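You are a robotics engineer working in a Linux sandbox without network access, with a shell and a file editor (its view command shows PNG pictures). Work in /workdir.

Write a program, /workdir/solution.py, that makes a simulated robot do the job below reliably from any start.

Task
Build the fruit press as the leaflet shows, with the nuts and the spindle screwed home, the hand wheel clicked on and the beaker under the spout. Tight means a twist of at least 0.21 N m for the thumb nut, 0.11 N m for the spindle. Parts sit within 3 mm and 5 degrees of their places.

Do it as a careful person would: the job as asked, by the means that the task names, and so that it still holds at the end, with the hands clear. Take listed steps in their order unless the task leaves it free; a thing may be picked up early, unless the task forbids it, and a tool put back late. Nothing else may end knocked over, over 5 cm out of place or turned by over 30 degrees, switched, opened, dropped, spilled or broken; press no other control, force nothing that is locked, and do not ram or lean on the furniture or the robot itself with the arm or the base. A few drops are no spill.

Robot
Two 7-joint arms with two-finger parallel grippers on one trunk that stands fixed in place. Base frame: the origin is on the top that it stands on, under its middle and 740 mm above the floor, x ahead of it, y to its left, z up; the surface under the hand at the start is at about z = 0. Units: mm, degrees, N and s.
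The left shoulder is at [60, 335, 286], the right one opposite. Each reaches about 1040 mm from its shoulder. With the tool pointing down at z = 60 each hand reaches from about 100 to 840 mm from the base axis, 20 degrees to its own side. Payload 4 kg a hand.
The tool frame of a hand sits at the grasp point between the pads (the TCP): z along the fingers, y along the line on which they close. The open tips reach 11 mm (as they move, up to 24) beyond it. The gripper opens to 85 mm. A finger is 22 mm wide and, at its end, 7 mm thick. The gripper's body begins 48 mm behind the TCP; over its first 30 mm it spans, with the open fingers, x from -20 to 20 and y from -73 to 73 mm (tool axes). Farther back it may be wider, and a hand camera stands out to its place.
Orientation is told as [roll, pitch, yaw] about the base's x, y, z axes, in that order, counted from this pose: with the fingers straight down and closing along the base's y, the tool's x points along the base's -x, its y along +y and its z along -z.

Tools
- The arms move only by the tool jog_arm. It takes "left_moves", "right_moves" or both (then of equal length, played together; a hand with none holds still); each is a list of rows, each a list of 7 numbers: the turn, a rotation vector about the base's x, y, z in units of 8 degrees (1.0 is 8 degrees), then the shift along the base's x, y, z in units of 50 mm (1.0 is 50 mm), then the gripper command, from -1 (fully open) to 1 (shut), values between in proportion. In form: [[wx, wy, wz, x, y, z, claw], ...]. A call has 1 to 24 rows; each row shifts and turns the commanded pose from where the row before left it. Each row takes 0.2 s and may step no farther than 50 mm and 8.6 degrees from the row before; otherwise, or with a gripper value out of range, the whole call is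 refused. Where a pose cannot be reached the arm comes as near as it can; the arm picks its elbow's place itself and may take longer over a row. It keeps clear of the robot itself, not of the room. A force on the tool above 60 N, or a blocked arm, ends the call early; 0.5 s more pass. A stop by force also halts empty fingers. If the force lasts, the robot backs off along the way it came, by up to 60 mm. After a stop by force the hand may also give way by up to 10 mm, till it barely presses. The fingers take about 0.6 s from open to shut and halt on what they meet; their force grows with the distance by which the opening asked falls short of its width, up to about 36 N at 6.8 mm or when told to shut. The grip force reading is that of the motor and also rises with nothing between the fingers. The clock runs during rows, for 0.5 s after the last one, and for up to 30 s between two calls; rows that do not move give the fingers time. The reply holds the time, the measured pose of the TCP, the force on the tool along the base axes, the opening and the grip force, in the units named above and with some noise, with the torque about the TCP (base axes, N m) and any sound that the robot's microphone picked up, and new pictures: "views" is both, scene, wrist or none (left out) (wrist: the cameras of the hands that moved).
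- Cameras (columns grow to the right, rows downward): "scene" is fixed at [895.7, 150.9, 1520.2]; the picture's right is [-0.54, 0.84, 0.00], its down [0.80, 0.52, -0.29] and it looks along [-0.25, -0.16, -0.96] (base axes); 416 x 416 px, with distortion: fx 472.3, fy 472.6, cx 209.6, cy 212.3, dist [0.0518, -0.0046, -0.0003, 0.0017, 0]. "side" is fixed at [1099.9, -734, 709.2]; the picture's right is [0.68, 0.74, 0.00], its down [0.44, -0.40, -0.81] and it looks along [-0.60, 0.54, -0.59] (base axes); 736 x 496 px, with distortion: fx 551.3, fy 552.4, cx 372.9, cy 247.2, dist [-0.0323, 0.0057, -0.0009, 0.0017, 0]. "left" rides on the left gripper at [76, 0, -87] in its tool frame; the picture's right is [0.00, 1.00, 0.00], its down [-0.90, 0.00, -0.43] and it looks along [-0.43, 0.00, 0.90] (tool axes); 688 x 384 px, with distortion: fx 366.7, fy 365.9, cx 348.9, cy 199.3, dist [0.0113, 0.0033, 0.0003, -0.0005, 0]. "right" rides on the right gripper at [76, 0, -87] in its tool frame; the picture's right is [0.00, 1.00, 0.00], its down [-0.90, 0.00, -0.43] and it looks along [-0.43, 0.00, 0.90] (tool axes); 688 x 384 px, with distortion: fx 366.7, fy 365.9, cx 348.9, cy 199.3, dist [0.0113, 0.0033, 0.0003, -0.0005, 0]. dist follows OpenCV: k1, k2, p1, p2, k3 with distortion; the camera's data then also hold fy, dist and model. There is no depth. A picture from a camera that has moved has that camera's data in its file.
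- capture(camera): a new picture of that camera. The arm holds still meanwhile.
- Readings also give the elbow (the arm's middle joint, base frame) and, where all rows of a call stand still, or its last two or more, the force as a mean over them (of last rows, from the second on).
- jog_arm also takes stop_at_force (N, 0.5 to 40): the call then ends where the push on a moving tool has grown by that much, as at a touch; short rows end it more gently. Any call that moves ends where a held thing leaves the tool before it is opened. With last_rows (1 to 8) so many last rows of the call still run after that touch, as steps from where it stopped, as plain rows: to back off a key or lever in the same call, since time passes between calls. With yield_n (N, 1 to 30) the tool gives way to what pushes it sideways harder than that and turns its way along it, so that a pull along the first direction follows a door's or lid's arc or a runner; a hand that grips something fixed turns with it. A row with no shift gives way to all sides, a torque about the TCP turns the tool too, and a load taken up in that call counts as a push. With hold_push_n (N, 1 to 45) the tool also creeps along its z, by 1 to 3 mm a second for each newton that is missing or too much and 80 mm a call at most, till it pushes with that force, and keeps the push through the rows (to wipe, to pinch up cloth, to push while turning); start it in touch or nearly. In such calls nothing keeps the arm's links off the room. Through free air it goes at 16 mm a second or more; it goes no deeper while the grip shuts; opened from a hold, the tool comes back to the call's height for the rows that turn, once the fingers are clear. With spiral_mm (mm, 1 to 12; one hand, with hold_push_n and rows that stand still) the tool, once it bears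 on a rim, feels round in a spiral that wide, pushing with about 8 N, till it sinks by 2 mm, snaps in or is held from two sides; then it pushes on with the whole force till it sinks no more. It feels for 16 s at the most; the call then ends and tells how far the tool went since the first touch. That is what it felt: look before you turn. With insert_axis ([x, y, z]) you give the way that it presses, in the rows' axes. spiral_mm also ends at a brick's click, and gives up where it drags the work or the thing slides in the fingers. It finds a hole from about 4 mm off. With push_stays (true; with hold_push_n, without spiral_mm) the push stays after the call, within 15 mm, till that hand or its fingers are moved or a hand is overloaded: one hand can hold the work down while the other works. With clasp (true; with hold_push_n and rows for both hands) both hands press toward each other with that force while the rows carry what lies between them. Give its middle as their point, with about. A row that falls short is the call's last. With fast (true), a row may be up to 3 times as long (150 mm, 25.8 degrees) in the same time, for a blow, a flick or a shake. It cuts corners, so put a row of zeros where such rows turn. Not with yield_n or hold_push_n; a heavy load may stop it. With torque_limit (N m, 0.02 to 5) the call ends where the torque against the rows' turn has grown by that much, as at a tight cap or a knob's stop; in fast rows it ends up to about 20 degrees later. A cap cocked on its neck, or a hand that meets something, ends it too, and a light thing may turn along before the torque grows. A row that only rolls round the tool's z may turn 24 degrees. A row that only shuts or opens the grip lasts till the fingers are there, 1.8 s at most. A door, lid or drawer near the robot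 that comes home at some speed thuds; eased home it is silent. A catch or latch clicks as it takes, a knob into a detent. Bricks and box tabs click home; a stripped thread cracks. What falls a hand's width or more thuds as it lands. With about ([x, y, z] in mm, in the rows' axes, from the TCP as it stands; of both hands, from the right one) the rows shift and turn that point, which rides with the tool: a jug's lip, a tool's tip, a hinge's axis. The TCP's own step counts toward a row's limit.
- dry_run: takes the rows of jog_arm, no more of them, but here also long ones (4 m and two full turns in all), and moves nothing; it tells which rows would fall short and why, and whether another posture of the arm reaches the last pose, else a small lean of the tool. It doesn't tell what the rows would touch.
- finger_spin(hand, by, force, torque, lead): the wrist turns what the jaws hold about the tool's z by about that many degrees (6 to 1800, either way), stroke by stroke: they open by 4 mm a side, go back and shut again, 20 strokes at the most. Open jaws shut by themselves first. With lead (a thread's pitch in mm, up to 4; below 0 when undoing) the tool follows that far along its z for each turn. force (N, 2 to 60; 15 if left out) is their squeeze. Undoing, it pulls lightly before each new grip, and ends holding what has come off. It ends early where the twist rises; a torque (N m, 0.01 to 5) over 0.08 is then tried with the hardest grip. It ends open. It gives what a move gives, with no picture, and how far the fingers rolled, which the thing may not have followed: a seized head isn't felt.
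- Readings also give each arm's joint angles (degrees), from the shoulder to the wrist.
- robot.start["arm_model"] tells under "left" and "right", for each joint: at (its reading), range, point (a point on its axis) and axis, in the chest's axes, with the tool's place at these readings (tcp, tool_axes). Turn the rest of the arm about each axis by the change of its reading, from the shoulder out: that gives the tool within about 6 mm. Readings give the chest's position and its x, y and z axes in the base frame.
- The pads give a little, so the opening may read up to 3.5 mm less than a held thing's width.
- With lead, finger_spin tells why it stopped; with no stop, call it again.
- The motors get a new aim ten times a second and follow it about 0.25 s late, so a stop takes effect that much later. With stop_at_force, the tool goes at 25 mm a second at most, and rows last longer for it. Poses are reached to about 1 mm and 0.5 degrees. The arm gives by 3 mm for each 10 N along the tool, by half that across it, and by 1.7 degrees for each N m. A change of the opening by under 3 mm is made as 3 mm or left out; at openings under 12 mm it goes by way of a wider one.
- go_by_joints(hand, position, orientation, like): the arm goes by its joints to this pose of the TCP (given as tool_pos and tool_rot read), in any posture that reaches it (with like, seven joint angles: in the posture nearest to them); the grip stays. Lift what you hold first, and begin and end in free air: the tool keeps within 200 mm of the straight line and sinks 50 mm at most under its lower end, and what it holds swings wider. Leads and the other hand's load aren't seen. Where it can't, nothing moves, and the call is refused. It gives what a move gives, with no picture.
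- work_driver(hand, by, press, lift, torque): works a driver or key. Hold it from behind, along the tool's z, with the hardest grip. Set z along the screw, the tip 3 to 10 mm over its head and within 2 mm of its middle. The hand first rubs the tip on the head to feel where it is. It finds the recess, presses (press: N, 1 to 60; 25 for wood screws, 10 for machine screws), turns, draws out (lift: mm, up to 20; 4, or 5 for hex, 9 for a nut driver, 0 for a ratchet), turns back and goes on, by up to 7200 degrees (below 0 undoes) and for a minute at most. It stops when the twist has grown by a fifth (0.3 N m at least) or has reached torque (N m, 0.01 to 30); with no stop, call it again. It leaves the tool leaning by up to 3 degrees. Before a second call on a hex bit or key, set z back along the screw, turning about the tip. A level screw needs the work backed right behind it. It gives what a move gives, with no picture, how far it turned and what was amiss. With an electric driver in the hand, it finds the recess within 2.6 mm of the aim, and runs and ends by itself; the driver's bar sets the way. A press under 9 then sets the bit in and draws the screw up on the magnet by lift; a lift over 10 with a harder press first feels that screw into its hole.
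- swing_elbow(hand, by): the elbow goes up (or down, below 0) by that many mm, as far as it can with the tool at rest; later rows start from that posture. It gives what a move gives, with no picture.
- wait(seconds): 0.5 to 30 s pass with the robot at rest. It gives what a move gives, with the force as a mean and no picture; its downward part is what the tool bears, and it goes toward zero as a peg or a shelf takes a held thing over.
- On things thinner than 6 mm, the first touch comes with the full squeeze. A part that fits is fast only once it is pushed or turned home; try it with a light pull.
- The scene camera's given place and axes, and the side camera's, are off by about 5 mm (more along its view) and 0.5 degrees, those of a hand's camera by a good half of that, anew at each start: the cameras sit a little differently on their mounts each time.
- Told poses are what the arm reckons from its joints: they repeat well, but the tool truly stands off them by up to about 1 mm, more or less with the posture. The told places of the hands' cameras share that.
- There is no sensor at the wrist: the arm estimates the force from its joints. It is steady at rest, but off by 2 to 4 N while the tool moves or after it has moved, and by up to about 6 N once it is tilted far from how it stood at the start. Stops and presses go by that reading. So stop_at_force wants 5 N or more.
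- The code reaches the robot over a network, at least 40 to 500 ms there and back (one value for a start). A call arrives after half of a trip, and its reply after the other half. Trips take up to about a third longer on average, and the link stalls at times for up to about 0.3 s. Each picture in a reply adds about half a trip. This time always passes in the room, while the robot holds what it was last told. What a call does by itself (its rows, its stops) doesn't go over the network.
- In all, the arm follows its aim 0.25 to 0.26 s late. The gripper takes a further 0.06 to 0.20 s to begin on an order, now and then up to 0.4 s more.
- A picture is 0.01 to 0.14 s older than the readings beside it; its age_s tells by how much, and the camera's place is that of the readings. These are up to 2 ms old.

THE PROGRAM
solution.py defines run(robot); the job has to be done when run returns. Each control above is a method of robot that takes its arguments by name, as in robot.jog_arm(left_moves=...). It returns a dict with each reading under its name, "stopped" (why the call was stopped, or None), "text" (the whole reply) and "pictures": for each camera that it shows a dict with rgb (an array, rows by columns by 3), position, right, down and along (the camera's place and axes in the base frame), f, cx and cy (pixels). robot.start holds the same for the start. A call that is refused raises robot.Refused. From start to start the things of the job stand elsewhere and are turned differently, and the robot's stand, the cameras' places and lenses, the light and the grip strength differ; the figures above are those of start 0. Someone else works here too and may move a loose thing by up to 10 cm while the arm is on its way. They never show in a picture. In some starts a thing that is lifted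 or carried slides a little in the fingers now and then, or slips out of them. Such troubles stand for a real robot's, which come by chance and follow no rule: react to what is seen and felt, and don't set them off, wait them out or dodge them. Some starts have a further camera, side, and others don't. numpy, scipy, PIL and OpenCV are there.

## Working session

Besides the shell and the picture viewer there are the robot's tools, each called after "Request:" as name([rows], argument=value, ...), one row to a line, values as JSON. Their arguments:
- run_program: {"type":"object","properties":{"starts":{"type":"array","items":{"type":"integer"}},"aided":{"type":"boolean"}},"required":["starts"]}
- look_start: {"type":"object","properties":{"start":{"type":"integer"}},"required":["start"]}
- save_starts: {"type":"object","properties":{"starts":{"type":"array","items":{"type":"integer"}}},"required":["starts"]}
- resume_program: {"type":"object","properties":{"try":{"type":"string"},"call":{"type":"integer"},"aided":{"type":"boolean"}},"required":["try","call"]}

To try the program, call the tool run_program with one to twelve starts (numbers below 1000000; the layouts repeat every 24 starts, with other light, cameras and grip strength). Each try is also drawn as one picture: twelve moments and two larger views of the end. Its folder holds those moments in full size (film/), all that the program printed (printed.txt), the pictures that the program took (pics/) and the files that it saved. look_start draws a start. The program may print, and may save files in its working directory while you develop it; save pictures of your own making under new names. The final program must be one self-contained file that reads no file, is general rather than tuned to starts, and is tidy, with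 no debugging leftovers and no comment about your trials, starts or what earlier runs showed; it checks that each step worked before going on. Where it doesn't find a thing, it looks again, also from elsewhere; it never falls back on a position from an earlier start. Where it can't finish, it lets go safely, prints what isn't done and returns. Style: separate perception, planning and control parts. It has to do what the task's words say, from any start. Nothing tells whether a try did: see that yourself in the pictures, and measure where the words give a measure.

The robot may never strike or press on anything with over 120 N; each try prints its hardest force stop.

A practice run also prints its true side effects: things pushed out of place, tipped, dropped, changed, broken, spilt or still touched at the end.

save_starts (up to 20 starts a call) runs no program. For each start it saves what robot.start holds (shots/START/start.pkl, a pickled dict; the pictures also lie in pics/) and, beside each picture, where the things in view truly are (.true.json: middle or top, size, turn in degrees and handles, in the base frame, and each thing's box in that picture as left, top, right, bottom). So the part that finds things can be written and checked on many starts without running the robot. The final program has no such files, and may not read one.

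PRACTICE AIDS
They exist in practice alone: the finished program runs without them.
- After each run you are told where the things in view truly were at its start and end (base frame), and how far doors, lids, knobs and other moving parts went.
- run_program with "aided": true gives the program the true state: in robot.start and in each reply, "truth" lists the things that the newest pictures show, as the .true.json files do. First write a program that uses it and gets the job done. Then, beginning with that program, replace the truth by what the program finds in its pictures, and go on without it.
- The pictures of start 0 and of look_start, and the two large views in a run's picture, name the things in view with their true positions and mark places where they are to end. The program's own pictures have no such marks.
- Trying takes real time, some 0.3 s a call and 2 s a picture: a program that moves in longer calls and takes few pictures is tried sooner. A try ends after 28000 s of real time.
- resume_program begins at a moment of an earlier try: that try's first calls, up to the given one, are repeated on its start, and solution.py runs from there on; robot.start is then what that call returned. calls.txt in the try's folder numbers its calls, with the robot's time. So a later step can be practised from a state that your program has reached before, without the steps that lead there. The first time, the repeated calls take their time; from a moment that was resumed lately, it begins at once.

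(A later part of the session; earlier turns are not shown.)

```bash
cd /workdir/dev; cat src/50_control.py
```

```text
# ======================================================================================
# Control: the arms' moves, grips and pictures.
# ======================================================================================

class Trouble(Exception):
    """A step did not go as it should."""


class OutOfReach(Trouble):
    """An arm cannot get to a pose."""


class Failure(Exception):
    """The job cannot be finished."""


class Link:
    """The robot and its latest readings."""

    def __init__(self, robot):
        self.robot = robot
        self.readings = dict(robot.start)
        self.heard = ""

    def call(self, control, **arguments):
        try:
            reply = getattr(self.robot, control)(**arguments)
        except self.robot.Refused as refusal:
            raise Trouble(f"{control} was refused: {refusal}") from refusal
        self.readings.update(reply)
        self.heard += "".join(line for line in reply["text"].splitlines() if line.startswith("heard"))
        return reply

    def view(self, camera):
        return Camera().view(self.call("capture", camera=camera)["pictures"][camera])


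def eased(start, goal, pace):
    """Poses, one to a row, on the straight way between two stances; a quick move eases in and out."""
    count = int(np.ceil(row_count(start, goal, pace) - 1e-6))
    ease = [1 / 3, 2 / 3] if pace > 10 and row_count(start, goal, 12, 3) > 1 else []
    speeds = np.array(ease + [1.0] * max(count - len(ease), 0 if ease else 1) + ease[::-1])
    return [pose_of(start + (goal - start) * share) for share in np.cumsum(speeds) / speeds.sum()]


class Arm:
    MAX_ROWS = 24
    GIVE = 0.6      # mm by which the tool stays behind its aim for each N that it pushes with
    EASY_POSTURE = [0, 15, 0, 90, 0, 75, 0]

    def __init__(self, link, side):
        self.link, self.side = link, side
        self.sign = 1 if side == "left" else -1
        self.limb = Limb(np.add(link.readings["chest position"], [*SHOULDERS[side], 0]))
        self.camera = Camera()
        self.asked = 85.0
        self.load = None        # the held part, posed in the tool's frame
        self.aim = self.yaw = None
        self.take_bearings()
        self.parking = pose_of(np.r_[self.limb.shoulder[:2] + [330, 250 * self.sign], 380, 0, 0, 0])

    def reading(self, name):
        return np.array(self.link.readings[f"{self.side}_{name}"], float)

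    @property
    def tool(self):
        pose = shift(*self.reading("tool_pos"))
        pose[:3, :3] = Rotation.from_euler("xyz", self.reading("tool_rot"), degrees=True).as_matrix()
        return pose @ turn(y=180)

    @property
    def stance(self):
        return self.stance_of(self.aim)

    @property
    def opening(self):
        return float(self.reading("grip_width"))

    def stance_of(self, tool):
        """The stance of a pose near the present one."""
        return self.limb.stance(tool, self.yaw)

    def take_bearings(self):
        """Reads off where the tool is and how far the wrist is wound up."""
        self.aim = self.tool
        self.yaw = bearing(self.aim[:3, 3] - self.limb.shoulder) - self.sign * self.reading("joint angles")[6]

    def note_push(self):
        """Works out where the tool is aimed while it presses down."""
        self.aim = shift(z=-self.GIVE * max(self.reading("contact_force")[2], 0)) @ self.tool

    def jog(self, steps, **options):
        """Sends shifts and turns as rows. Returns why the arm was stopped, or None."""
        rows = [[*(rotation / 8 * min(1, 8.55 / max(norm(rotation), 1e-9))),
                 *(offset / 50 * min(1, 49.8 / max(norm(offset), 1e-9))), 1 - 2 * self.asked / 85]
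                for offset, rotation in steps]
        return self.link.call("jog_arm", **{f"{self.side}_moves": np.round(rows, 5).tolist()}, **options)["stopped"]

    def hold(self, rows=1, **options):
        return self.jog([(np.zeros(3), np.zeros(3))] * rows, **options)

    def follow(self, poses, **options):
        """Goes through poses, one to a row. Returns why the arm was stopped, or None.

        Part of what the arm misses a pose by is chance, so the next move makes up for only part of it.
        """
        for first in range(0, len(poses), self.MAX_ROWS):
            chain = [self.aim] + poses[first:first + self.MAX_ROWS]
            stopped = self.jog([step_between(a, b) for a, b in zip(chain, chain[1:])], **options)
            allowed = [12 + self.GIVE * norm(self.reading("contact_force")), 5]
            misses = (norm([step_between(self.tool, pose) for pose in chain], axis=2) / allowed).max(1)
            done = not stopped and misses[-1] < 1
            for pose in chain if done else chain[:misses.argmin() + 1]:
                self.yaw = self.stance_of(pose)[5]
            self.aim = chain[-1] if done else self.tool
            if stopped:
                return stopped
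            if not done:
                self.limb.shunned += [poses[0], poses[-1]]
                raise OutOfReach(f"the {self.side} arm does not get to where it is sent")
        miss = norm(self.aim[:3, 3] - self.tool[:3, 3])
        self.aim = blend(self.aim, self.tool, 0.55 + 0.45 * ramp(miss, 1.2, 4))
        return None

    def sail(self, stances, pace=45.0):
        """Goes through free air, straight from each stance to the next."""
        legs = list(zip([self.stance] + stances, stances))
        poses = []
        for start, goal in [leg for leg in legs if row_count(*leg, 2, 1) > 1] or legs[-1:]:
            poses += poses[-1:] + eased(start, goal, pace)
        stopped = self.follow(poses)
        if stopped:
            raise Trouble(f"the {self.side} arm was stopped: {stopped}")

    def move(self, tool, pace=45.0):
        self.sail([self.stance_of(tool)], pace)

    def rise(self, height, pace=45.0):
        self.move(shift(z=height) @ self.aim, pace)

    def settle(self, tool, tolerance=0.7):
        """Makes up for what the last move missed a pose by."""
        for allowed in (tolerance, 1.5 * tolerance, 2.5 * tolerance):
            if norm(self.tool[:2, 3] - tool[:2, 3]) > allowed:
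                self.move(tool)
        if norm(self.tool[:3, 3] - tool[:3, 3]) > 5:
            raise OutOfReach(f"the {self.side} arm does not get to where it is sent")

    def feel(self, tool, force, pace):
        """Goes slowly toward a pose until it is there or pushes with a force. Returns whether it does push."""
        stopped = self.follow(eased(self.stance, self.stance_of(tool), pace), stop_at_force=force)
        if stopped and "force" not in stopped:
            raise Trouble(f"the {self.side} arm was stopped: {stopped}")
        return bool(stopped)

    def grope(self, reach, force):
        """Feels round for a hole under the held part."""
        self.hold(2, hold_push_n=force, spiral_mm=reach, insert_axis=list(DOWN))
        self.note_push()

    def drag(self, way, force):
        """Slides what lies under the finger tips."""
        self.follow(eased(self.stance, self.stance_of(shift(*way) @ self.aim), 5), hold_push_n=force)
        self.aim = self.tool

    def spin(self, angle, pitch, torque=None):
        """Turns what is between the jaws. Returns how far the fingers rolled, and whether the twist rose."""
        options = {"torque": torque} if torque else {"force": 40}
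        reply = self.link.call("finger_spin", hand=self.side, by=angle, lead=pitch * np.sign(angle), **options)
        self.take_bearings()
        self.asked = self.opening
        return abs(reply.get("fingers rolled", 0.0)), bool(reply["stopped"])

    def unwind(self):
        """Goes back to an easy posture if the joints have wound up toward their stops."""
        joints = np.abs(self.reading("joint angles"))
        if joints[[0, 2, 4]].max() > 130 or joints[6] > 170:
            self.follow(eased(self.stance, self.limb.raised(self.stance, 400), 45))
            orientation = Rotation.from_matrix((self.parking @ turn(y=180))[:3, :3]).as_euler("xyz", degrees=True)
            self.link.call("go_by_joints", hand=self.side, position=self.parking[:3, 3].tolist(),
                           orientation=orientation.tolist(), like=self.EASY_POSTURE)
            self.take_bearings()

    def raise_elbow(self):
        sag = self.limb.elbow_and_wrist(self.tool)[0][2] - self.reading("elbow")[2]
        if sag > 80:
            with suppress(Trouble):
                self.link.call("swing_elbow", hand=self.side, by=float(sag))

    def travel(self, tool, obstacles):
        """Goes to a pose by a route that keeps clear of the obstacles."""
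        if not self.load:
            self.unwind()
        self.raise_elbow()
        route = plan_route(self.limb, self.stance, self.limb.stance(tool), obstacles,
                           max(self.opening, self.asked), self.load)
        if route is None:
            self.limb.shunned.append(tool)
            raise OutOfReach(f"the {self.side} arm has no free route")
        self.sail(route, 25 if self.load else 45)

    def grip(self, opening):
        self.asked = float(np.clip(opening, 0, 85))
        self.hold()

    def look(self):
        self.hold(views="wrist")
        hand = Thing("hand", hand_shape(round(self.opening)), self.tool)
        return self.camera.view(self.link.readings["pictures"][self.side], hand)
```

```bash
cd /workdir/dev; cat src/40_planning.py
```

```text
# ======================================================================================
# Planning: reach, clearance, grasps, viewpoints and routes.
# A stance is a tool pose as six numbers: its position, its lean about x and y, and its yaw,
# which counts on past a half turn so that the wrist is never asked to pass its stop.
# ======================================================================================

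CRUISE = 125.0      # above all loose things
SHOVE = 100.0       # how far someone may have moved one


def pose_of(stance):
    return shift(*stance[:3]) @ turn(*stance[3:5]) @ turn(z=stance[5]) @ FINGERS_DOWN


class Limb:
    """The reach of an arm that works with its elbow up."""

    UPPER_ARM, FOREARM, WRIST = 421.0, 314.0, 309.5

    def __init__(self, shoulder):
        self.shoulder = np.array(shoulder, float)
        self.shunned = []       # poses at which something has gone wrong

    def elbow_and_wrist(self, tool):
        wrist = moved(tool, [0, 0, -self.WRIST])
        out = unit(wrist - self.shoulder)
        span = np.clip(norm(wrist - self.shoulder), 150, self.UPPER_ARM + self.FOREARM)
        along = (self.UPPER_ARM ** 2 - self.FOREARM ** 2 + span ** 2) / (2 * span)
        up = unit(np.dot(DOWN, out) * out - DOWN)
        return self.shoulder + out * along + up * np.sqrt(max(self.UPPER_ARM ** 2 - along ** 2, 0)), wrist

    def posture(self, tool):
        """The span from shoulder to wrist, the wrist's bend and roll, how far ahead the elbow is,
        and how near the forearm comes to the post in the robot's middle."""
        elbow, wrist = self.elbow_and_wrist(tool)
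        forearm = (wrist - elbow) @ tool[:3, :3]
        bend = angle_between(forearm, [0, 0, 1])
        level_roll = self.stance(tool)[5] - bearing(wrist - self.shoulder)
        roll = level_roll + wrapped(bearing(forearm) - level_roll) * ramp(bend, 15, 40)
        ahead = (elbow - self.shoulder)[:2] @ unit((wrist - self.shoulder)[:2])
        passing = norm(np.linspace(elbow[:2], wrist[:2], 8), axis=1).min()
        return norm(wrist - self.shoulder), bend, max(abs(roll), abs(level_roll)), ahead, passing

    def strain(self, tool):
        """How awkward a pose is; infinite if it is out of reach."""
        span, bend, roll, ahead, passing = self.posture(tool)
        if not 249 < span < 722 or bend > 112 or roll > 152 or passing < 103:
            return np.inf
        shunned = sum(norm((tool - pose)[:3] * [1, 1, 1, 0.002]) < 0.33 for pose in self.shunned)
        return (1.5 * ramp(span, 695, 722) + 1.5 * ramp(span, 275, 249) + ramp(bend, 25, 0)
                + (roll / 150) ** 2 + ramp(roll, 135, 152) + 4 * ramp(ahead, 100, 0) + 3 * shunned)

    def stance(self, tool, near=None):
        """The stance of a pose, with the yaw that lies nearest to a given one or to the far side."""
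        lean = unit(np.cross(DOWN, tool[:3, 2])) * angle_between(DOWN, tool[:3, 2])
        if near is None:
            near = bearing(moved(tool, [0, 0, -self.WRIST]) - self.shoulder)
        return np.r_[tool[:3, 3], lean[:2], near + wrapped(heading(turn(*-lean) @ tool) - near)]

    def outward_lean(self, point):
        return np.cross(DOWN, unit((point - self.shoulder) * [1, 1, 0]))[:2]

    def raised(self, stance, height=0.0):
        """A stance lifted to a height, and leaning outward as far as the reach demands."""
        stance = np.r_[stance[:2], max(stance[2], height), stance[3:]]
        for _ in range(20):
            span, bend, *_ = self.posture(pose_of(stance))
            if span < 718 and bend < 110:
                break
            stance[3:5] += 2 * self.outward_lean(stance[:3])
        return stance


def height_of(tool, opening):
    """How far the hand is above the table, less a margin that grows away from its tips."""
    corners = hand_shape(round(opening)).corners
    return (moved(tool, corners)[:, 2] + 0.06 * np.minimum(corners[:, 2], 0)).min()


class Obstacles:
    """The table, the fixed parts of the robot and the surfaces of some things."""

    FAR = 25.0
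    BODY = np.vstack([solid.skin(12.0) for solid in ROBOT.solids])

    def __init__(self, things):
        self.points = np.vstack([thing.skin for thing in things] + [self.BODY])
        self.loose = [thing for thing in things if not thing.built and thing.name not in ("base", "leaflet")]

    def floor(self, start, goal, width):
        """The height that clears all loose things that might have been moved into a lane."""
        lane = np.linspace(start[:2], goal[:2], 20)
        return 20 + max([25] + [moved(thing.pose, thing.shape.corners)[:, 2].max() for thing in self.loose
                                if norm(lane - thing.middle[:2], axis=1).min() < SHOVE + width + thing.shape.size[:2].max() / 2])

    def gap(self, shape, pose):
        """The room that is left round a shape at a pose, counted up to FAR."""
        local = moved(inverse(pose), self.points)
        local = local[((local > shape.corners.min(0) - self.FAR) & (local < shape.corners.max(0) + self.FAR)).all(1)]
        gap = self.FAR
        for solid in shape.solids:
            near = local[((local - solid.middle) ** 2).sum(1) < (solid.radius + self.FAR) ** 2]
            gap = min(gap, solid.distance(near).min(initial=self.FAR))
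        return gap

    def room(self, limb, tool, opening, load=None):
        """The room round the hand, its forearm and a load, which is a thing posed in the tool's frame."""
        hand = hand_shape(round(opening))
        elbow, wrist = limb.elbow_and_wrist(tool)
        tall = self.points[self.points[:, 2] > min(elbow[2], wrist[2]) - 90] - elbow
        share = np.clip(tall @ (wrist - elbow) / limb.FOREARM ** 2, 0, 1)
        forearm = norm(tall - share[:, None] * (wrist - elbow), axis=1).min(initial=np.inf) - 60
        room = min(self.gap(hand, tool), forearm, 3 * height_of(tool, opening))
        if load is None:
            return room
        return min(room, self.gap(load.shape, tool @ load.pose), moved(tool @ load.pose, load.shape.corners)[:, 2].min())

    def room_along(self, limb, tool, opening, way):
        return min(self.room(limb, shift(*way * share) @ tool, opening) for share in (0, 0.15, 0.3, 0.6, 1))


def obstacles_in(scene, *without):
    """All known things but some. The press counts even while it is lost, where it was last seen."""
    return Obstacles(scene.known(*without) + scene.group(scene.base) * bool(scene.base.lost and scene.ground))


def row_count(start, end, pace, turning=8.0):
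    change = end - start
    return max(norm(change[:3]) / pace, (norm(change[3:5]) + abs(change[5])) / turning)


def plan_route(limb, start, goal, obstacles, opening, load=None):
    """Stances that lead up, across and down to a goal with room to spare, or None.

    A load is kept low for as much of the way as it can be.
    """
    corners = np.vstack([hand_shape(round(opening)).corners] + ([moved(load.pose, load.shape.corners)] if load else []))
    floor = obstacles.floor(start, goal, max(load.shape.radius, 50)) if load else CRUISE
    floor *= norm(goal[:2] - start[:2]) > 60

    def room(stance):
        return obstacles.room(limb, pose_of(stance), opening, load)

    def lowest(stance):
        return moved(pose_of(stance), corners)[:, 2].min()

    def is_free(first, last, need, above=-np.inf):
        shares = np.linspace(0, 1, int(row_count(first, last, 12, 5)) + 2)
        return (min(lowest(first), lowest(last)) >= above
                and all(room(first + (last - first) * share) >= need for share in shares))

    def low_road(first, up, over):
        for share in (0.85, 0.7, 0.55, 0.4, 0.25):
            top = up + (over - up) * share
            height = max(first[2], *(end[2] + floor - lowest(end) for end in (first, top)))
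            lifted, foot = (limb.raised(np.r_[end[:2], height, end[3:]]) for end in (first, top))
            if top[2] > height + 40 and is_free(lifted, foot, 18) and is_free(foot, top, 18):
                return [lifted, foot, top]
        return [up]

    def in_the_open(stance, need):
        """A stance from which the hand can rise, beside one that may lie under something."""
        ways = [np.zeros(3), -pose_of(stance)[:3, 2]] + [turn(z=angle)[:3, 0] for angle in range(0, 360, 45)]
        beside = (stance + np.r_[distance * way, 0, 0, 0] for distance in (40, 100) for way in ways)
        return next((other for other in beside if limb.strain(pose_of(other)) < np.inf
                     and is_free(stance, other, need) and is_free(other, limb.raised(other, 400), need)), stance)

    def over_the_top(first, last, leaving, arriving):
        for need in (18, 8):
            for height in np.arange(max(first[2], last[2]), 520, 20):
                up, over = limb.raised(first, height), limb.raised(last, height)
                if is_free(up, over, need, floor) and is_free(first, up, leaving) and is_free(over, last, arriving):
                    return [first, *(low_road(first, up, over) if load and floor else [up]), over, last, goal]
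        return None

    if not load and is_free(start, goal, 18, floor):
        return [goal]
    for spare in (8, 2):
        needs = min(room(start) - 2, spare), np.clip(room(goal) - 2, 0, spare)
        route = over_the_top(start, goal, *needs) or over_the_top(*map(in_the_open, (start, goal), needs), *needs)
        if route:
            return route
    return None


def plan_view(limb, target, distance, camera_bearing, obstacles, opening, obliquity=25.5):
    """A tool pose whose camera looks at a point, from about a bearing and so far off the vertical."""
    choices = []
    for yaw, lean in product(camera_bearing + np.arange(-180, 180, 15), (0, 8, 16, 25.5, 34, 42)):
        tool = pose_of(np.r_[0, 0, 0, lean * limb.outward_lean(target), yaw])
        camera = tool @ CAMERA_IN_TOOL
        tool[:3, 3] = target - distance * camera[:3, 2] - camera[:3, 3]
        cost = (limb.strain(tool) + abs(yaw - camera_bearing) / 20 + lean / 40
                + abs(angle_between(camera[:3, 2], DOWN) - obliquity) / 10)
        if cost < np.inf:
            choices.append((cost, tool))
    choices.sort(key=lambda choice: choice[0])
    return next((tool for _, tool in choices if obstacles.room(limb, tool, opening) > 18), None)


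@dataclass
class Transfer:
    cost: float
    limb: Limb
    part: Thing
    grasp: Grasp
    host: Thing
    seat: Seat              # turned to suit the grasp
    pick: np.ndarray = None     # the part's pose where it is taken, turned likewise

    def target(self, height=0.0, aside=0.0):
        """The part's pose at its seat, or above and beside it."""
        return shift(z=height) @ frame_of(self.host) @ shift(aside) @ self.seat.pose


def way_in(host, seat):
    """The shift from a seat to where a part sets out on the last stretch to it."""
    return frame_of(host)[:3, :3] @ [seat.aside, 0, 4 if seat.aside else seat.hover]


def way_out(part, obstacles):
    """The shift by which a part is best lifted free."""
    if part.host:
        return part.lift * UP
    slants = [part.pose[:3, 2], -part.pose[:3, 2]]
    slants += [unit(rise * UP + turn(z=angle)[:3, 0]) for rise in (1, 0.2) for angle in range(0, 360, 45)]
    ways = [part.lift * UP] + [1.4 * part.lift * way for way in slants if way[2] > 0.15]
    return max(ways, key=lambda way: min(-1.5, *(obstacles.gap(part.shape, shift(*way * share) @ part.pose)
                                                 for share in (0.2, 0.45, 0.7, 1))))


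def best_turn(limb, poses, grasp, obstacles, way):
    """Of some poses of a part, the best for a hand that holds it there and along a way: its cost and the pose."""
    strains = [max(limb.strain(pose @ grasp.tool), limb.strain(shift(*way) @ pose @ grasp.tool)) for pose in poses]
    best = np.inf, None
    for index in np.argsort(strains):
        if strains[index] >= best[0]:
            break
        tool, back = poses[index] @ grasp.tool, poses[index][:3, :3] @ grasp.back
        room = min(obstacles.room_along(limb, tool, grasp.width + grasp.spare, each)
                   for each in [way] + [60 * back] * bool(angle_between(way, back) > 5))
        cost = strains[index] + 3 * ramp(room, 7, 1)
        if room > 1 and cost < best[0]:
            best = cost, poses[index]
    return best


@lru_cache(maxsize=1024)
def can_be_raised(limb, obstacles, x, y, top_bearing):
    """Whether an arm can get at a lying part from its top end, as it must to stand it up."""
    slant = shift(x, y, 28) @ turn(z=top_bearing) @ shift(30) @ turn(y=45)
    tools = [slant @ turn(z=angle) @ FINGERS_DOWN for angle in (0, 180)]
    return any(limb.strain(tool) < 3 and obstacles.room(limb, tool, 50) > 3 for tool in tools)


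def plan_placing(limb, part, grasp, host, seat, obstacles, rest=np.eye(4)):
    """How an arm puts a part, held in some way, into a seat or lays it there; None if it cannot."""
    frame = frame_of(host)
    poses = [frame @ seat.pose @ turn(z=angle) @ rest
             for angle in np.arange(0, 360, seat.period or KINDS[part.name].period or 15)]
    if not host:
        poses = [pose for pose in poses if obstacles.gap(part.shape, pose) > 15 and (
            abs(pose[2, 2]) > 0.6 or can_be_raised(limb, obstacles, *seat.pose[:2, 3], round(bearing(pose[:3, 2]))))]
    cost, place = best_turn(limb, poses, grasp, obstacles, way_in(host, seat))
    return None if place is None else Transfer(cost, limb, part, grasp, host, replace(seat, pose=inverse(frame) @ place))


def plan_transfer(limb, part, host, seat, obstacles):
    """The best way for an arm to take a part to a seat, or None."""
    kind = KINDS[part.name]
    poses = [part.pose @ turn(z=angle) for angle in np.arange(0, 360, kind.period or 15)]
    lift, best = way_out(part, obstacles), None
    for grasp in sorted(kind.grasps, key=lambda grasp: grasp.cost):
        if best and grasp.cost >= best.cost:
            break
        cost, pick = best_turn(limb, poses, grasp, obstacles, lift)
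        plan = None if pick is None else plan_placing(limb, part, grasp, host, seat, obstacles)
        if plan and (not best or plan.cost + cost + grasp.cost < best.cost):
            best = replace(plan, cost=plan.cost + cost + grasp.cost, pick=pick)
    return best


def awkwardness(tool):
    return (angle_between(tool[:3, 2], DOWN) / 45) ** 2


def depth_in_hand(part, grasp):
    """How far a part reaches in between the fingers, from their tips."""
    x, y, z = moved(inverse(grasp.tool), part.shape.skin).T
    return tip_reach(grasp.width) - z[(np.abs(x) < 14) & (np.abs(y) < grasp.width / 2 + 12)].min()


def pinches(part):
    """The grasps of a part that lies anyhow: by any handle, at any lean, and as deep as the table allows."""
    up = part.pose[2, :3]
    for handle in KINDS[part.name].handles:
        length = norm(np.subtract(handle.end, handle.start))
        spine, tip = np.linspace(handle.start, handle.end, int(length) + 1), tip_reach(handle.width)
        lines = ([turn(z=bearing(up) + angle)[:3, 1] for angle in range(0, 360, 30)] if handle.across is None
                 else [np.multiply(handle.across, side) for side in (-1, 1)])
        count = min(int(length / 16) + 1, 5)
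        for line, lean, index in product(lines, range(-60, 61, 10), range(count)):
            if abs(line @ up) > 0.6:
                continue
            down = unit((line @ up) * line - up)
            frame = shift(*spine[int((index + 0.5) / count * length)])
            frame[:3, :3] = np.c_[np.cross(line, down), line, down]
            deepest = frame @ turn(y=lean) @ shift(z=8 - tip)
            least = (2 - height_of(part.pose @ deepest, handle.width + 10)) / -(down @ up)
            for rise in {max(least, each) for each in (0, 4, 8)}:
                tool = shift(*-rise * down) @ deepest
                x, _, z = moved(inverse(tool), spine).T
                held = spine[(np.abs(x) < 10.5) & (z < tip - 0.5) & (z > tip - 30)]
                if len(held) >= 6:
                    point = held.mean(0)
                    cost = 8 / len(held) + norm(point - part.shape.middle) / 45 + 3 * abs(line @ up) + 4 / handle.width
                    yield Grasp(tool, point, handle.width, 10, cost + awkwardness(part.pose @ tool),
                                (2, 0.6, 2, 1.5, 3, 2.5), -tool[:3, 2])


def as_it_lies(part):
    """The pose in which a part touches the table over the origin, leaning as it does now."""
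    return turn(z=-bearing(part.pose[:3, 2])) @ shift(*-part.middle[:2], -part.skin[:, 2].min()) @ part.pose


def rests(part, grasp):
    """The poses in which a held part can be set on the table, each with the one that it comes to rest in."""
    kind = KINDS[part.name]
    spins = [0] if kind.period >= 180 else np.array([90, 270]) - bearing(grasp.tool[:3, 1])
    usual = [[kind.shape.lying(tilt) @ turn(z=spin) for tilt in tilts]
             for tilts in [*zip(kind.tilts, kind.tilts), *kind.topples] for spin in (spins if tilts[0] else [0])]
    usual = [poses for poses in usual if height_of(poses[0] @ grasp.tool, grasp.width + grasp.spare) > 1.5]
    return usual or [[as_it_lies(part)] * 2]


def depth_within(points, probes):
    """How far some probes lie inside the convex outline of some points in a plane."""
    sides = ConvexHull(points).equations
    return -(probes @ sides[:, :2].T + sides[:, 2]).max(1)


def free_spots(ground, obstacles, limbs, part):
    """A few seats on open parts of the table, within the easy reach of some arms and near a part."""
    axes = [np.arange(low, high, 20) for low, high in zip(np.min(ground, axis=0), np.max(ground, axis=0))]
    grid = np.stack(np.meshgrid(*axes), -1).reshape(-1, 2)
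    inside, room = depth_within(ground, grid), cKDTree(obstacles.points[:, :2]).query(grid)[0]
    stretch = np.max([np.abs(norm(grid - limb.shoulder[:2], axis=1) - 480) for limb in limbs], axis=0)
    merit = (np.minimum(room, 90) + 0.3 * np.minimum(inside, 100) - 0.05 * norm(grid - part.middle[:2], axis=1)
             - 0.1 * stretch)
    spots = []
    for index in np.argsort(-merit):
        if inside[index] > 15 and room[index] > 35 and all(norm(grid[index] - spot) > 80 for spot in spots):
            spots.append(grid[index])
    return [Seat(part.name, shift(*spot), 5, 35, 15) for spot in spots[:5]]


def search_places(ground, start):
    """Places from which all of the table that is in use can be searched, the nearest to a point first."""
    grid = start[:2] + 240 * np.array(list(product(range(-5, 6), repeat=2)))
    grid = grid[depth_within(ground, grid) > -130]
    return grid[np.argsort(norm(grid - start[:2], axis=1))]


def plan_shunts(limb, part, places, obstacles):
    """Ways to pinch a part and set it down at some places, the more upright first: each transfer and its outcome."""
    in_holders, on_table = ([place for place in places if bool(place[0]) == held] for held in (True, False))
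    options = []
    for grasp in pinches(part):
        strain = limb.strain(part.pose @ grasp.tool)
        endings = [(np.eye(4), np.eye(4), in_holders)]
        endings += [(rest, settled, on_table) for rest, settled in rests(part, grasp)]
        for rest, settled, seats in endings:
            after, leaning = part.at(settled), awkwardness(rest @ grasp.tool)
            if seats and strain < np.inf and leaning < 2.1:
                rank = 0 if not after.fallen else 1 if after.tilt < part.tilt - 30 else 2
                options.append((rank, grasp.cost + strain + leaning, grasp, rest, settled, seats))
    options.sort(key=lambda option: option[:2])
    lift, itself = way_out(part, obstacles), Obstacles([part])

    @lru_cache(maxsize=None)
    def pick_cost(grasp):
        tool, opening = part.pose @ grasp.tool, grasp.width + grasp.spare
        clear = (depth_in_hand(part, grasp) < 42 and itself.gap(hand_shape(round(grasp.width + 3)), tool) > 0
                 and min(itself.gap(hand_shape(round(opening)), tool @ shift(z=-back)) for back in (0, 10, 25)) > 1.5)
        return best_turn(limb, [part.pose], grasp, obstacles, lift)[0] if clear else np.inf

    for rank in range(3):
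        usable = islice((option[1:] for option in options if option[0] == rank and pick_cost(option[2]) < np.inf), 30)
        for cost, grasp, rest, settled, seats in sorted(usable, key=lambda option: option[0] + pick_cost(option[1]))[:12]:
            plans = [plan_placing(limb, part, grasp, host, seat, obstacles, rest) for host, seat in seats]
            for plan in sorted(filter(None, plans), key=lambda plan: plan.cost):
                after = replace(part, pose=plan.target() @ inverse(rest) @ settled, host=plan.host, lift=plan.seat.hover)
                yield replace(plan, cost=plan.cost + cost + after.tilt / 10, pick=part.pose), after


@dataclass
class Drag:
    cost: float
    limb: Limb
    part: Thing
    tool: np.ndarray        # its pose with the shut tips on top of the part
    way: np.ndarray


def plan_drag(limb, part, ground, obstacles):
    """How an arm pulls a part that it cannot pinch into the open, under its finger tips; None if it cannot."""
    skin, middle = part.skin, part.middle
    top = skin[np.argmin(norm(skin[:, :2] - middle[:2], axis=1) - 0.5 * skin[:, 2])]
    ways = np.array([70 * turn(z=angle)[:3, 0] for angle in range(0, 360, 20)])
    depths = depth_within(ground, middle[:2] + ways[:, :2])
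    ways = ways[depths > min(depths.mean(), 20) - 10]
    gaps = np.array([[obstacles.gap(part.shape, shift(*way * share) @ part.pose) for share in (0, 0.1, 0.3, 0.6, 1)]
                     for way in ways])
    best = gaps.sum(1).argmax()
    if gaps[best].min() < gaps[best, 0] - 1.5 or gaps[best, -1] < gaps[best, 0] + 5:
        return None
    drags = []
    for lean, side, yaw in product((0, 15, 30), range(0, 360, 45), range(0, 360, 30)):
        tool = turn(z=side) @ turn(y=lean) @ turn(z=yaw) @ FINGERS_DOWN
        corners = moved(tool, hand_shape(0).corners)
        tool = shift(*top - corners[corners[:, 2] < corners[:, 2].min() + 1.5].mean(0)) @ tool
        strain = max(limb.strain(shift(*way) @ tool) for way in (0 * UP, 40 * UP, ways[best]))
        if strain < np.inf and (lean or not side):
            drags.append(Drag(strain + lean / 15, limb, part, tool, ways[best]))
    return next((drag for drag in sorted(drags, key=lambda drag: drag.cost)
                 if min(obstacles.room_along(limb, drag.tool, 0, way) for way in (40 * UP, drag.way)) > 3), None)


class Strategy:
    """Decides which part is moved next, by which arm and to where."""

    def __init__(self, scene, limbs):
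        self.scene = scene
        self.limbs = sorted(limbs, key=lambda limb: norm(limb.shoulder - scene.base.middle))
        self.builder = self.limbs[0]
        self.ground = np.vstack([*scene.ground, np.zeros(2)])       # the robot stands on the table too

    def best(self, plans):
        return min(filter(None, plans), key=lambda plan: plan.cost + 2 * (plan.limb is not self.builder), default=None)

    def places(self, limb, part):
        """Where a part can wait, each as a host (None for the table) and a seat."""
        scene = self.scene
        seats = [(host, seat) for host, seat in scene.holder_seats(part)
                 if not host.lost and obstacles_in(scene, part, host).gap(part.shape, host.pose @ seat.pose) > 12]
        spots = free_spots(self.ground, obstacles_in(scene, part), [limb, self.builder], part)
        return seats + [(None, spot) for spot in spots]

    def building(self, part, *absent):
        """The transfer of a part to its place in the press."""
        seat = next(seat for seat in self.scene.open_steps() if seat.name == part.name)
        obstacles = obstacles_in(self.scene, part, *absent)
        limbs = [self.builder] if part.name == "stave" else self.limbs
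        return self.best(plan_transfer(limb, part, self.scene.base, seat, obstacles) for limb in limbs)

    def shunting(self, part, away_from=None):
        """A transfer that takes a part out of the way, stands it up or brings it within reach."""
        obstacles, verdicts, plans = obstacles_in(self.scene, part), {}, []
        urgent = part.fallen or away_from is not None or self.scene.touches_press(part)
        clear = 100 + part.shape.size[:2].max() / 2
        places = {limb: [(host, seat) for host, seat in self.places(limb, part)
                         if away_from is None or norm((frame_of(host) @ seat.pose)[:2, 3] - away_from[:2]) > clear]
                  for limb in self.limbs}

        def leads_on(after):
            if not after.fallen:
                return bool(self.building(after, part))
            return any(then.tilt < after.tilt - 30 for limb in self.limbs
                       for _, then in islice(plan_shunts(limb, after, places[limb], obstacles), 1))

        def promising(after):
            place = after.pose.round(1).tobytes()
            verdicts[place] = verdicts[place] if place in verdicts else leads_on(after)
            return verdicts[place]

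        for limb in self.limbs:
            shunts = plan_shunts(limb, part, places[limb], obstacles)
            shunts = list(islice(shunts, 10)) if urgent else takewhile(lambda shunt: not shunt[1].fallen, shunts)
            plans.append(next((plan for plan, after in shunts if promising(after)), None))
            if urgent and shunts:
                plans.append(replace(shunts[0][0], cost=shunts[0][0].cost + 4))
        return self.best(plans)

    def unblocking(self, part):
        """A transfer that takes away a neighbour that is in a part's way; a stave may leave its slot for that."""
        step = self.scene.open_steps()[0]
        gaps = {thing: thing.distance(part.skin).min() for thing in self.scene.parts(part)
                if not thing.built or thing.name == step.name == "stave"}
        near = [thing for thing in sorted(gaps, key=gaps.get)[:4] if gaps[thing] < 70]

        def frees(things):
            obstacles = obstacles_in(self.scene, part, *things)
            return any(next(plan_shunts(limb, part, self.places(limb, part), obstacles), None) for limb in self.limbs)

        if not (near and frees(near)):
            return None
        near.sort(key=lambda thing: not frees([thing]))
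        return next(filter(None, (self.shunting(thing, part.middle) for thing in near)), None)

    def dragging(self, part):
        obstacles = obstacles_in(self.scene, part)
        return None if part.host else self.best(plan_drag(limb, part, self.ground, obstacles) for limb in self.limbs)

    def next_transfer(self):
        """What lies astray on the press goes first; then the part for the next step, as directly as it can."""
        step = self.scene.open_steps()[0]
        loose = sorted((part for part in self.scene.parts() if not part.built),
                       key=lambda part: (not part.fallen, -norm(part.middle - self.builder.shoulder)))
        wanted = [part for part in loose if part.name == step.name]
        upright = [part for part in wanted if not part.fallen]
        choices = [(way, part) for part in filter(self.scene.touches_press, loose)
                   for way in [self.building] * (part in upright) + [self.shunting, self.unblocking, self.dragging]]
        choices += [(self.building, part) for part in upright]
        choices += product((self.shunting, self.building, self.unblocking, self.dragging), wanted)
        return next(filter(None, (way(part) for way, part in dict.fromkeys(choices))), None)

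    def putting_down(self, plan, load):
        """The transfer that gets rid of a held part after another one has failed."""
        limb, part, places, rest = plan.limb, plan.part, self.places(plan.limb, plan.part), np.eye(4)
        if plan.host is not self.scene.base:
            places, rest = [place for place in places if not place[0]], as_it_lies(part.at(plan.pick))
        grasp, obstacles = replace(plan.grasp, tool=inverse(load.pose)), obstacles_in(self.scene, part)
        plans = (plan_placing(limb, part, grasp, host, seat, obstacles, rest) for host, seat in places)
        return next((replace(placing, pick=plan.pick) for placing in plans if placing), None)
```

```bash
cd /workdir/dev; cat src/60_job.py
```

```text
# ======================================================================================
# The job: looking, handling, and the leaflet's steps in their order.
# ======================================================================================

class Lookout:
    """Takes the cameras to where they are needed. One arm at a time is out over the table."""

    def __init__(self, link, arms, scene):
        self.link, self.arms, self.scene = link, arms, scene
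        self.active = None

    def arms_for(self, point):
        """Both arms, first the one that is better placed to look at a point."""
        return sorted(self.arms, key=lambda arm: norm(arm.limb.shoulder[:2] - point[:2]) + 200 * (arm.camera.mount is None))

    def use(self, arm):
        if self.active not in (None, arm):
            self.active.travel(self.active.parking, obstacles_in(self.scene))
        self.active = arm

    def view_from(self, arms, target, distance, camera_bearing, obliquity):
        """A picture of a point, taken by the first of some arms that can, in a list; none if none can."""
        for arm in arms:
            tool = plan_view(arm.limb, np.array(target), distance, camera_bearing, obstacles_in(self.scene), 85, obliquity)
            if tool is not None:
                self.use(arm)
                with suppress(OutOfReach):
                    arm.travel(tool, obstacles_in(self.scene))
                    arm.asked = 85
                    return [arm.look()]
        return []

    def begin(self):
        """Takes both hands out of the way, and finds the press and the leaflet."""
        pictures = self.link.readings["pictures"]
        views = [Camera().view(pictures[camera]) for camera in ("scene", "side") if camera in pictures]
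        for arm in self.arms:
            arm.sail([arm.limb.raised(arm.stance, 400)])
            arm.travel(arm.parking, obstacles_in(self.scene))
        views.append(self.link.view("scene"))
        self.scene.find(views[-1:], self.scene.base)
        for place in ([550, y, 0] for y in (0, 300, -300, 600, -600)):
            if self.scene.base.lost:
                self.scene.find(self.view_from(self.arms_for(place), place, 560, 0, 0), self.scene.base)
        if self.scene.base.lost:
            raise Failure("the base of the press is not to be found")
        self.scene.find_leaflet(views)

    def calibrate(self, arm):
        """Measures how an arm's camera sits, by looking at one thing from all sides."""
        if arm.camera.mount is not None:
            return
        scene, base = self.scene, self.scene.base
        hoops = [hoop for hoop in scene.known() if "hoop" in hoop.name and not (hoop.host or hoop.fallen)]
        thing = min([base] + hoops, key=lambda thing: abs(norm((thing.middle - arm.limb.shoulder)[:2]) - 450)
                    - 80 * (thing is base))
        target = moved(thing.pose, [0, 0, min(thing.shape.middle[2], PLATE_TOP)])
        distance, outward = 330 if thing is base else 230, bearing(target - arm.limb.shoulder)
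        views = [view for side, scale, obliquity in ((0, 1.5, 0), (45, 1, 25), (135, 1, 25), (-135, 1, 25), (-45, 1, 25))
                 for view in self.view_from([arm], target, distance * scale, outward + side, obliquity)]
        found = calibrate(views, thing, scene.known(thing))
        if found is None:
            scene.lose(thing)
            raise Trouble(f"the {thing.name} is not where it was")
        arm.camera.mount = found[0]
        scene.shove(thing, found[1] @ inverse(thing.pose))

    def survey(self):
        """Looks over the table round the press, from more and more places, for the things that stand on it."""
        scene, views = self.scene, []
        for x, y, side in ((50, -280, 0), (50, 280, 0), (150, 0, 0), (-60, 380, 90), (-60, -380, -90), (-120, 0, 0)):
            target = moved(scene.base.pose, [x, y, 0])
            views += self.view_from(self.arms_for(target), target, 560, heading(scene.base.pose) + side, 0)
            if len(views) >= 2:
                scene.track_leaflet(views)
                scene.check(views)
                for thing in scene.lost_standing():
                    scene.find(views, thing)
                if not scene.lost_standing():
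                    return

    def tour(self, place):
        """Pictures of a place from four sides."""
        arm, points = self.arms_for(place)[0], obstacles_in(self.scene).points
        self.calibrate(arm)
        tallest = points[(norm(points[:, :2] - place[:2], axis=1) < 70) & (points[:, 2] < 300), 2].max(initial=50)
        target = np.r_[place[:2], 0.6 * tallest]
        views = [view for side in (-140, -60, 60, 140)
                 for view in self.view_from([arm], target, 400, bearing(target - arm.limb.shoulder) + side, 30)]
        self.scene.track_leaflet(views)
        return views

    def seek(self, thing, place):
        """Looks round a place for a lost thing, and for whatever it may have knocked over."""
        scene, views = self.scene, self.tour(place)
        if len(views) < 2:
            return
        scene.hunt(views, thing, place)
        if not thing.lost and norm(thing.middle[:2] - place[:2]) > 90:
            scene.lose(thing)
            place = thing.middle
            views = self.tour(place)
            scene.hunt(views, thing, place)
        for other in scene.check(views, thing) + scene.check_staves(views, thing):
            scene.hunt(views, other, other.middle)

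    def search(self, thing):
        """Looks for a lost thing where it was; if that has been done in vain, all over the table."""
        if thing.sought:
            self.survey()
            for place in search_places(self.scene.ground, thing.middle):
                if thing.lost:
                    self.seek(thing, place)
            if thing.lost:
                raise Failure(f"the {thing.name} is not to be found")
        elif self.scene.colours[thing.name]:
            self.seek(thing, thing.middle)
        else:
            self.survey()
        thing.sought = True


class Handling:
    """Carries out one transfer with one arm, checking each stage."""

    def __init__(self, arm, scene, plan):
        self.arm, self.scene, self.plan = arm, scene, plan
        self.part, self.grasp, self.seat = plan.part, plan.grasp, plan.seat
        self.kind = KINDS[self.part.name]
        self.under_way = False      # from when the part is taken until it has been looked at in its seat
        self.placed = False

    @property
    def holds(self):
        return bool(self.arm.load) and self.arm.opening > max(self.grasp.width - 4, 0.8)

    def backed_off(self, pose, distance):
        """The tool's pose at some distance from its grasp on the part at a pose."""
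        stance = self.arm.limb.stance(pose @ shift(*distance * self.grasp.back) @ self.grasp.tool)
        return pose_of(self.arm.limb.raised(stance))

    def lose(self, thing):
        self.scene.lose(thing)
        raise Trouble(f"the {thing.name} is not where it should be")

    def spot(self, sway):
        """Places the part anew before it is taken."""
        view, part, scene = self.arm.look(), self.part, self.scene
        if not scene.track(view, part.host or part, sway):
            self.lose(part.host or part)
        spread = 0.7, sway, 0.3, 0.3, 0.3, bool(self.kind.period)
        if part.host and not scene.refine(view, part, centre_frame(part), spread, 0.3):
            self.lose(part)

    def approach(self):
        """Brings the open fingers to both sides of the part. Returns the pose from which they went in."""
        arm, part, grasp = self.arm, self.part, self.grasp
        part.pose = self.plan.pick
        arm.asked = min(grasp.width + grasp.spare + 20, 85)
        arm.travel(self.backed_off(part.pose, self.kind.look), obstacles_in(self.scene))
        self.spot(5)
        offset, rotation = step_between(self.plan.pick, part.pose)
        if norm(offset) > 15 or norm(rotation) > 15:
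            raise Trouble(f"the {part.name} has been moved")
        arm.asked = grasp.width + grasp.spare
        distance = depth_in_hand(part, grasp) + 11
        arm.move(self.backed_off(part.pose, distance))
        self.spot(2)
        outside, goal = self.backed_off(part.pose, distance), part.pose @ grasp.tool
        arm.settle(outside, 1.2)
        if arm.feel(goal, 9, 5) and norm((arm.tool - goal)[:3, 3]) > 3.5:
            self.back_out(outside)
        return outside

    def back_out(self, outside):
        arm = self.arm
        arm.limb.shunned.append(self.part.pose @ self.grasp.tool)
        arm.load, self.under_way = None, False
        self.scene.lose(self.part)
        arm.grip(self.grasp.width + self.grasp.spare)
        arm.move(outside, 10)
        raise Trouble(f"the {self.part.name} did not come along with the fingers")

    def fetch(self):
        """Takes the part and lifts it free."""
        arm, part, grasp = self.arm, self.part, self.grasp
        outside, way = self.approach(), way_out(part, obstacles_in(self.scene, part))
        if part.host is self.scene.base and self.seat.thread:
            self.unscrew()
        arm.grip(0)
        print("grip", part.name, arm.opening)
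        if abs(arm.opening - grasp.width) > 3.5:
            self.back_out(outside)
        arm.load = part.at(inverse(arm.tool) @ part.pose)
        arm.load.pose[1, 3] = inverse(grasp.tool)[1, 3]
        part.host, part.built, self.under_way = None, None, True
        if arm.feel(shift(*way) @ arm.aim, 20, 5):
            self.back_out(outside)

    def unscrew(self):
        """Takes the part off the thread on which it has been left."""
        height = self.arm.tool[2, 3]
        for _ in range(3):
            self.arm.spin(-1800, self.seat.pitch, 1.5 * self.seat.torque)
            if self.arm.opening < self.grasp.width + 3:
                break
        self.part.pose = shift(z=self.arm.tool[2, 3] - height) @ self.part.pose

    def sight(self, doubt):
        """Places the held part in the hand, and the thing that it is to go into."""
        arm, part, host = self.arm, self.part, self.plan.host
        view = arm.look()
        part.pose = view.hand.pose @ arm.load.pose
        frame = view.hand.pose.copy()
        frame[:3, 3] = moved(part.pose, self.grasp.point)
        seen = any(self.scene.refine(view, part, frame, np.multiply(self.grasp.play, [scale, 1] * 3), need, swings)
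                   for scale, need, swings in ((doubt, 0.45, [0]), (3, 0.3, both_ways(12, 24, 36))))
        arm.load.pose = inverse(view.hand.pose) @ part.pose
        if not seen and host is self.scene.base:
            arm.limb.shunned.append(arm.aim)
            raise Trouble(f"the {part.name} is not held as it should be")
        if host and not any(self.scene.track(view, host, sway) for sway in (1.5, 6)) and host is self.scene.base:
            self.lose(host)

    def insert(self):
        """Brings the held part to its seat, or to where its thread or catch begins."""
        arm, plan, seat = self.arm, self.plan, self.seat
        stop = seat.thread + 3 * seat.clicks
        allowed = min(3.5, (seat.entry - stop) * 0.6) if seat.entry else 3.5

        def tool_at(height, aside=0.0):
            return plan.target(height, aside) @ inverse(arm.load.pose)

        def short():
            return (arm.tool @ arm.load.pose)[2, 3] - plan.target(stop)[2, 3]

        for attempt in range(4):
            arm.travel(tool_at(seat.hover, seat.aside), obstacles_in(self.scene, self.part))
            self.sight(1 + min(attempt, 1))
            if obstacles_in(self.scene, self.part).room_along(arm.limb, tool_at(0), arm.opening, way_in(plan.host, seat)) < -1:
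                raise Trouble(f"the {seat.name} has shifted in the fingers")
            arm.sail([arm.stance_of(tool_at(height, seat.aside)) for height in (seat.hover - 4, seat.entry + 5)], 25)
            if not plan.host:
                arm.feel(tool_at(-20), 7, 2.5)
                return
            if seat.aside and arm.feel(tool_at(5), 8, 4):
                arm.move(tool_at(seat.hover, seat.aside + 6), 8)
                continue
            arm.settle(tool_at(seat.entry + 5))
            touched = seat.entry > stop + 25 and arm.feel(tool_at(stop + 6), 9, 5)
            touched = arm.feel(tool_at(stop - 3), 7, 2) or touched
            print("touched", touched, round(short(), 1))
            if short() > 1.5:
                arm.feel(tool_at(stop - 9), 13, 2.5)
                print("pushed", round(short(), 1))
            if short() > allowed and attempt and seat.entry:
                arm.grope(3, 12)
                print("groped", round(short(), 1))
            if short() <= allowed:
                return
            arm.rise(max(seat.entry + 8 - stop - short(), 8), 8)
            arm.move(tool_at(seat.entry + 8, seat.aside), 8)
        raise Trouble(f"the {seat.name} does not go into its place")

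    def screw(self):
        """Screws the held part home, and then tight."""
        arm, seat = self.arm, self.seat
        needed = seat.thread / seat.pitch * 360
        arm.load, self.part.pose = None, self.plan.target(seat.thread)
        turned, jams = 0.0, 0
        while turned < needed + 1500 and jams < 3:
            rolled, risen = arm.spin(1800 if turned else 480, seat.pitch, 0.3)
            turned += max(rolled, 1)
            if risen and turned > needed - 600:
                arm.spin(40, seat.pitch, seat.torque)
                return
            jams += risen
            if turned < 600:
                centred = self.plan.target(seat.thread - turned / 360 * seat.pitch) @ self.grasp.tool
                arm.sail([np.r_[centred[:3, 3], 0, 0, arm.stance[5]]], 5)
        raise Trouble(f"the {seat.name} does not screw home")

    def click(self):
        """Presses the held part on until its catch is heard to take, or it withstands a light pull."""
        arm = self.arm
        arm.link.heard = ""
        for force in (30, 38):
            arm.feel(shift(z=-0.8 * force) @ arm.tool, force, 3)
            arm.note_push()
            arm.move(arm.tool, 5)
            if "snap" in arm.link.heard or "click" in arm.link.heard:
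                return
        if not arm.feel(shift(z=14) @ arm.aim, 9, 1):
            raise Trouble(f"the {self.seat.name} does not click on")

    def release(self):
        """Opens the fingers and draws them back."""
        arm = self.arm
        arm.load = None
        arm.grip(self.grasp.width + self.grasp.spare)
        arm.move(self.backed_off(arm.aim @ inverse(self.grasp.tool), max(self.seat.entry, 35)), 15)

    def confirm(self):
        """Looks whether the part sits in its seat. One that has been laid down has to be looked for anew."""
        part, seat, scene = self.part, self.seat, self.scene
        home = self.plan.target()
        part.pose, part.host, part.lift, self.under_way = home, self.plan.host, seat.hover, False
        if part.fallen:
            scene.lose(part)
            return
        self.arm.sail([self.arm.limb.stance(self.backed_off(home, max(self.kind.look, seat.entry)))])
        spread = 2, 2, 2, 1.5, 1.5, 1.5 * bool(self.kind.period)
        seen = scene.refine(self.arm.look(), part, centre_frame(part), spread, 0.45)
        offset, rotation = step_between(*(pose @ shift(*part.shape.middle) for pose in (home, part.pose)))
        print("seated", part.name, seen, offset.round(1), rotation.round(1))
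        if not (seen or seat.thread or seat.clicks) or norm(offset * [1, 1, 0.6]) > 4 or norm(rotation) > 4.5:
            self.lose(part)
        part.pose = home
        if part.host is scene.base:
            part.built = scene.open_steps()[0]

    def deliver(self):
        """Puts the held part into its seat, unless it is there already, and lets go of it."""
        self.under_way = True
        if not self.placed:
            self.insert()
            if self.seat.thread:
                self.screw()
            if self.seat.clicks:
                self.click()
            self.placed = True
        self.release()
        self.confirm()

    def abandon(self):
        """Lets go of a part that is no longer in hand, or lowers one that is until it rests."""
        arm = self.arm
        if self.holds:
            arm.feel(shift(z=-arm.aim[2, 3]) @ arm.aim, 7, 5)
        if arm.load:
            self.part.pose = arm.tool @ arm.load.pose
        self.scene.lose(self.part)
        self.under_way = False
        self.release()


class Job:
    ACTIONS = 24    # that one step of the leaflet may take

    def __init__(self, robot):
        link = Link(robot)
        self.scene = Scene()
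        self.arms = {arm.limb: arm for arm in (Arm(link, "left"), Arm(link, "right"))}
        self.lookout = Lookout(link, list(self.arms.values()), self.scene)
        self.handling = None

    @property
    def busy(self):
        return bool(self.handling) and self.handling.under_way

    def transfer(self):
        plan = Strategy(self.scene, self.arms).next_transfer()
        if plan is None:
            name = self.scene.open_steps()[0].name
            for part in [part for part in self.scene.parts() if part.name == name and not part.built][:1]:
                self.scene.lose(part.host or part)
            raise Trouble(f"no arm can take the {name} to its place")
        arm = self.arms[plan.limb]
        self.lookout.calibrate(arm)
        self.lookout.use(arm)
        if isinstance(plan, Drag):
            print("DRAG", plan.part.name, arm.side, round(plan.cost, 2), plan.way)
            self.drag(arm, plan)
        else:
            print("PLAN", plan.part.name, arm.side, round(plan.cost, 2), plan.grasp.width, round(plan.grasp.cost, 2), plan.host and plan.host.name)
            self.handling = Handling(arm, self.scene, plan)
            self.handling.fetch()
            self.handling.deliver()

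    def drag(self, arm, plan):
        """Pulls a part into the open, where it then has to be looked for."""
        arm.asked = 0
        arm.travel(shift(z=40) @ plan.tool, obstacles_in(self.scene))
        self.scene.lose(plan.part)
        if arm.feel(shift(z=-6) @ plan.tool, 6, 4):
            plan.part.pose = shift(*plan.way) @ plan.part.pose
            arm.drag(plan.way, 9)
        arm.rise(40, 15)

    def empty_hand(self):
        """After a trouble: puts down the part if it is still held, and takes it for lost if it is not."""
        handling = self.handling
        handling.arm.hold(3)
        plan = handling.holds and Strategy(self.scene, self.arms).putting_down(handling.plan, handling.arm.load)
        if plan:
            self.handling = Handling(handling.arm, self.scene, plan)
        if plan or handling.placed:
            self.handling.deliver()
        else:
            handling.abandon()

    def advance(self):
        """Does the one thing that is most pressing."""
        if self.busy:
            self.empty_hand()
        elif self.scene.missing():
            self.lookout.search(self.scene.missing())
        else:
            self.transfer()

    def build(self):
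        self.lookout.begin()
        actions = Counter()
        while self.scene.open_steps():
            step = self.scene.open_steps()[0]
            actions[step] += 1
            if actions[step] > self.ACTIONS:
                raise Failure(f"the {step.name} could not be put in its place")
            try:
                self.advance()
            except (Trouble, ValueError) as trouble:
                print(f"Trying again, as {trouble}.")

    def leave(self):
        """Ends with both hands empty and clear of everything."""
        for attempt in range(5):
            try:
                if self.busy and attempt < 2:
                    self.empty_hand()
                if self.busy:
                    self.handling.abandon()
                self.lookout.use(None)
                return
            except Trouble as trouble:
                print(f"Trying again, as {trouble}.")

    def run(self):
        try:
            self.build()
        except Exception as reason:     # whatever it is, the hands must not be left as they are
            print(f"Giving up, as {reason}.")
        self.leave()
        undone = [seat.name for seat in self.scene.open_steps()]
        print("Not fitted: " + ", ".join(undone) + "." if undone else "The press is built.")


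def run(robot):
    Job(robot).run()
```

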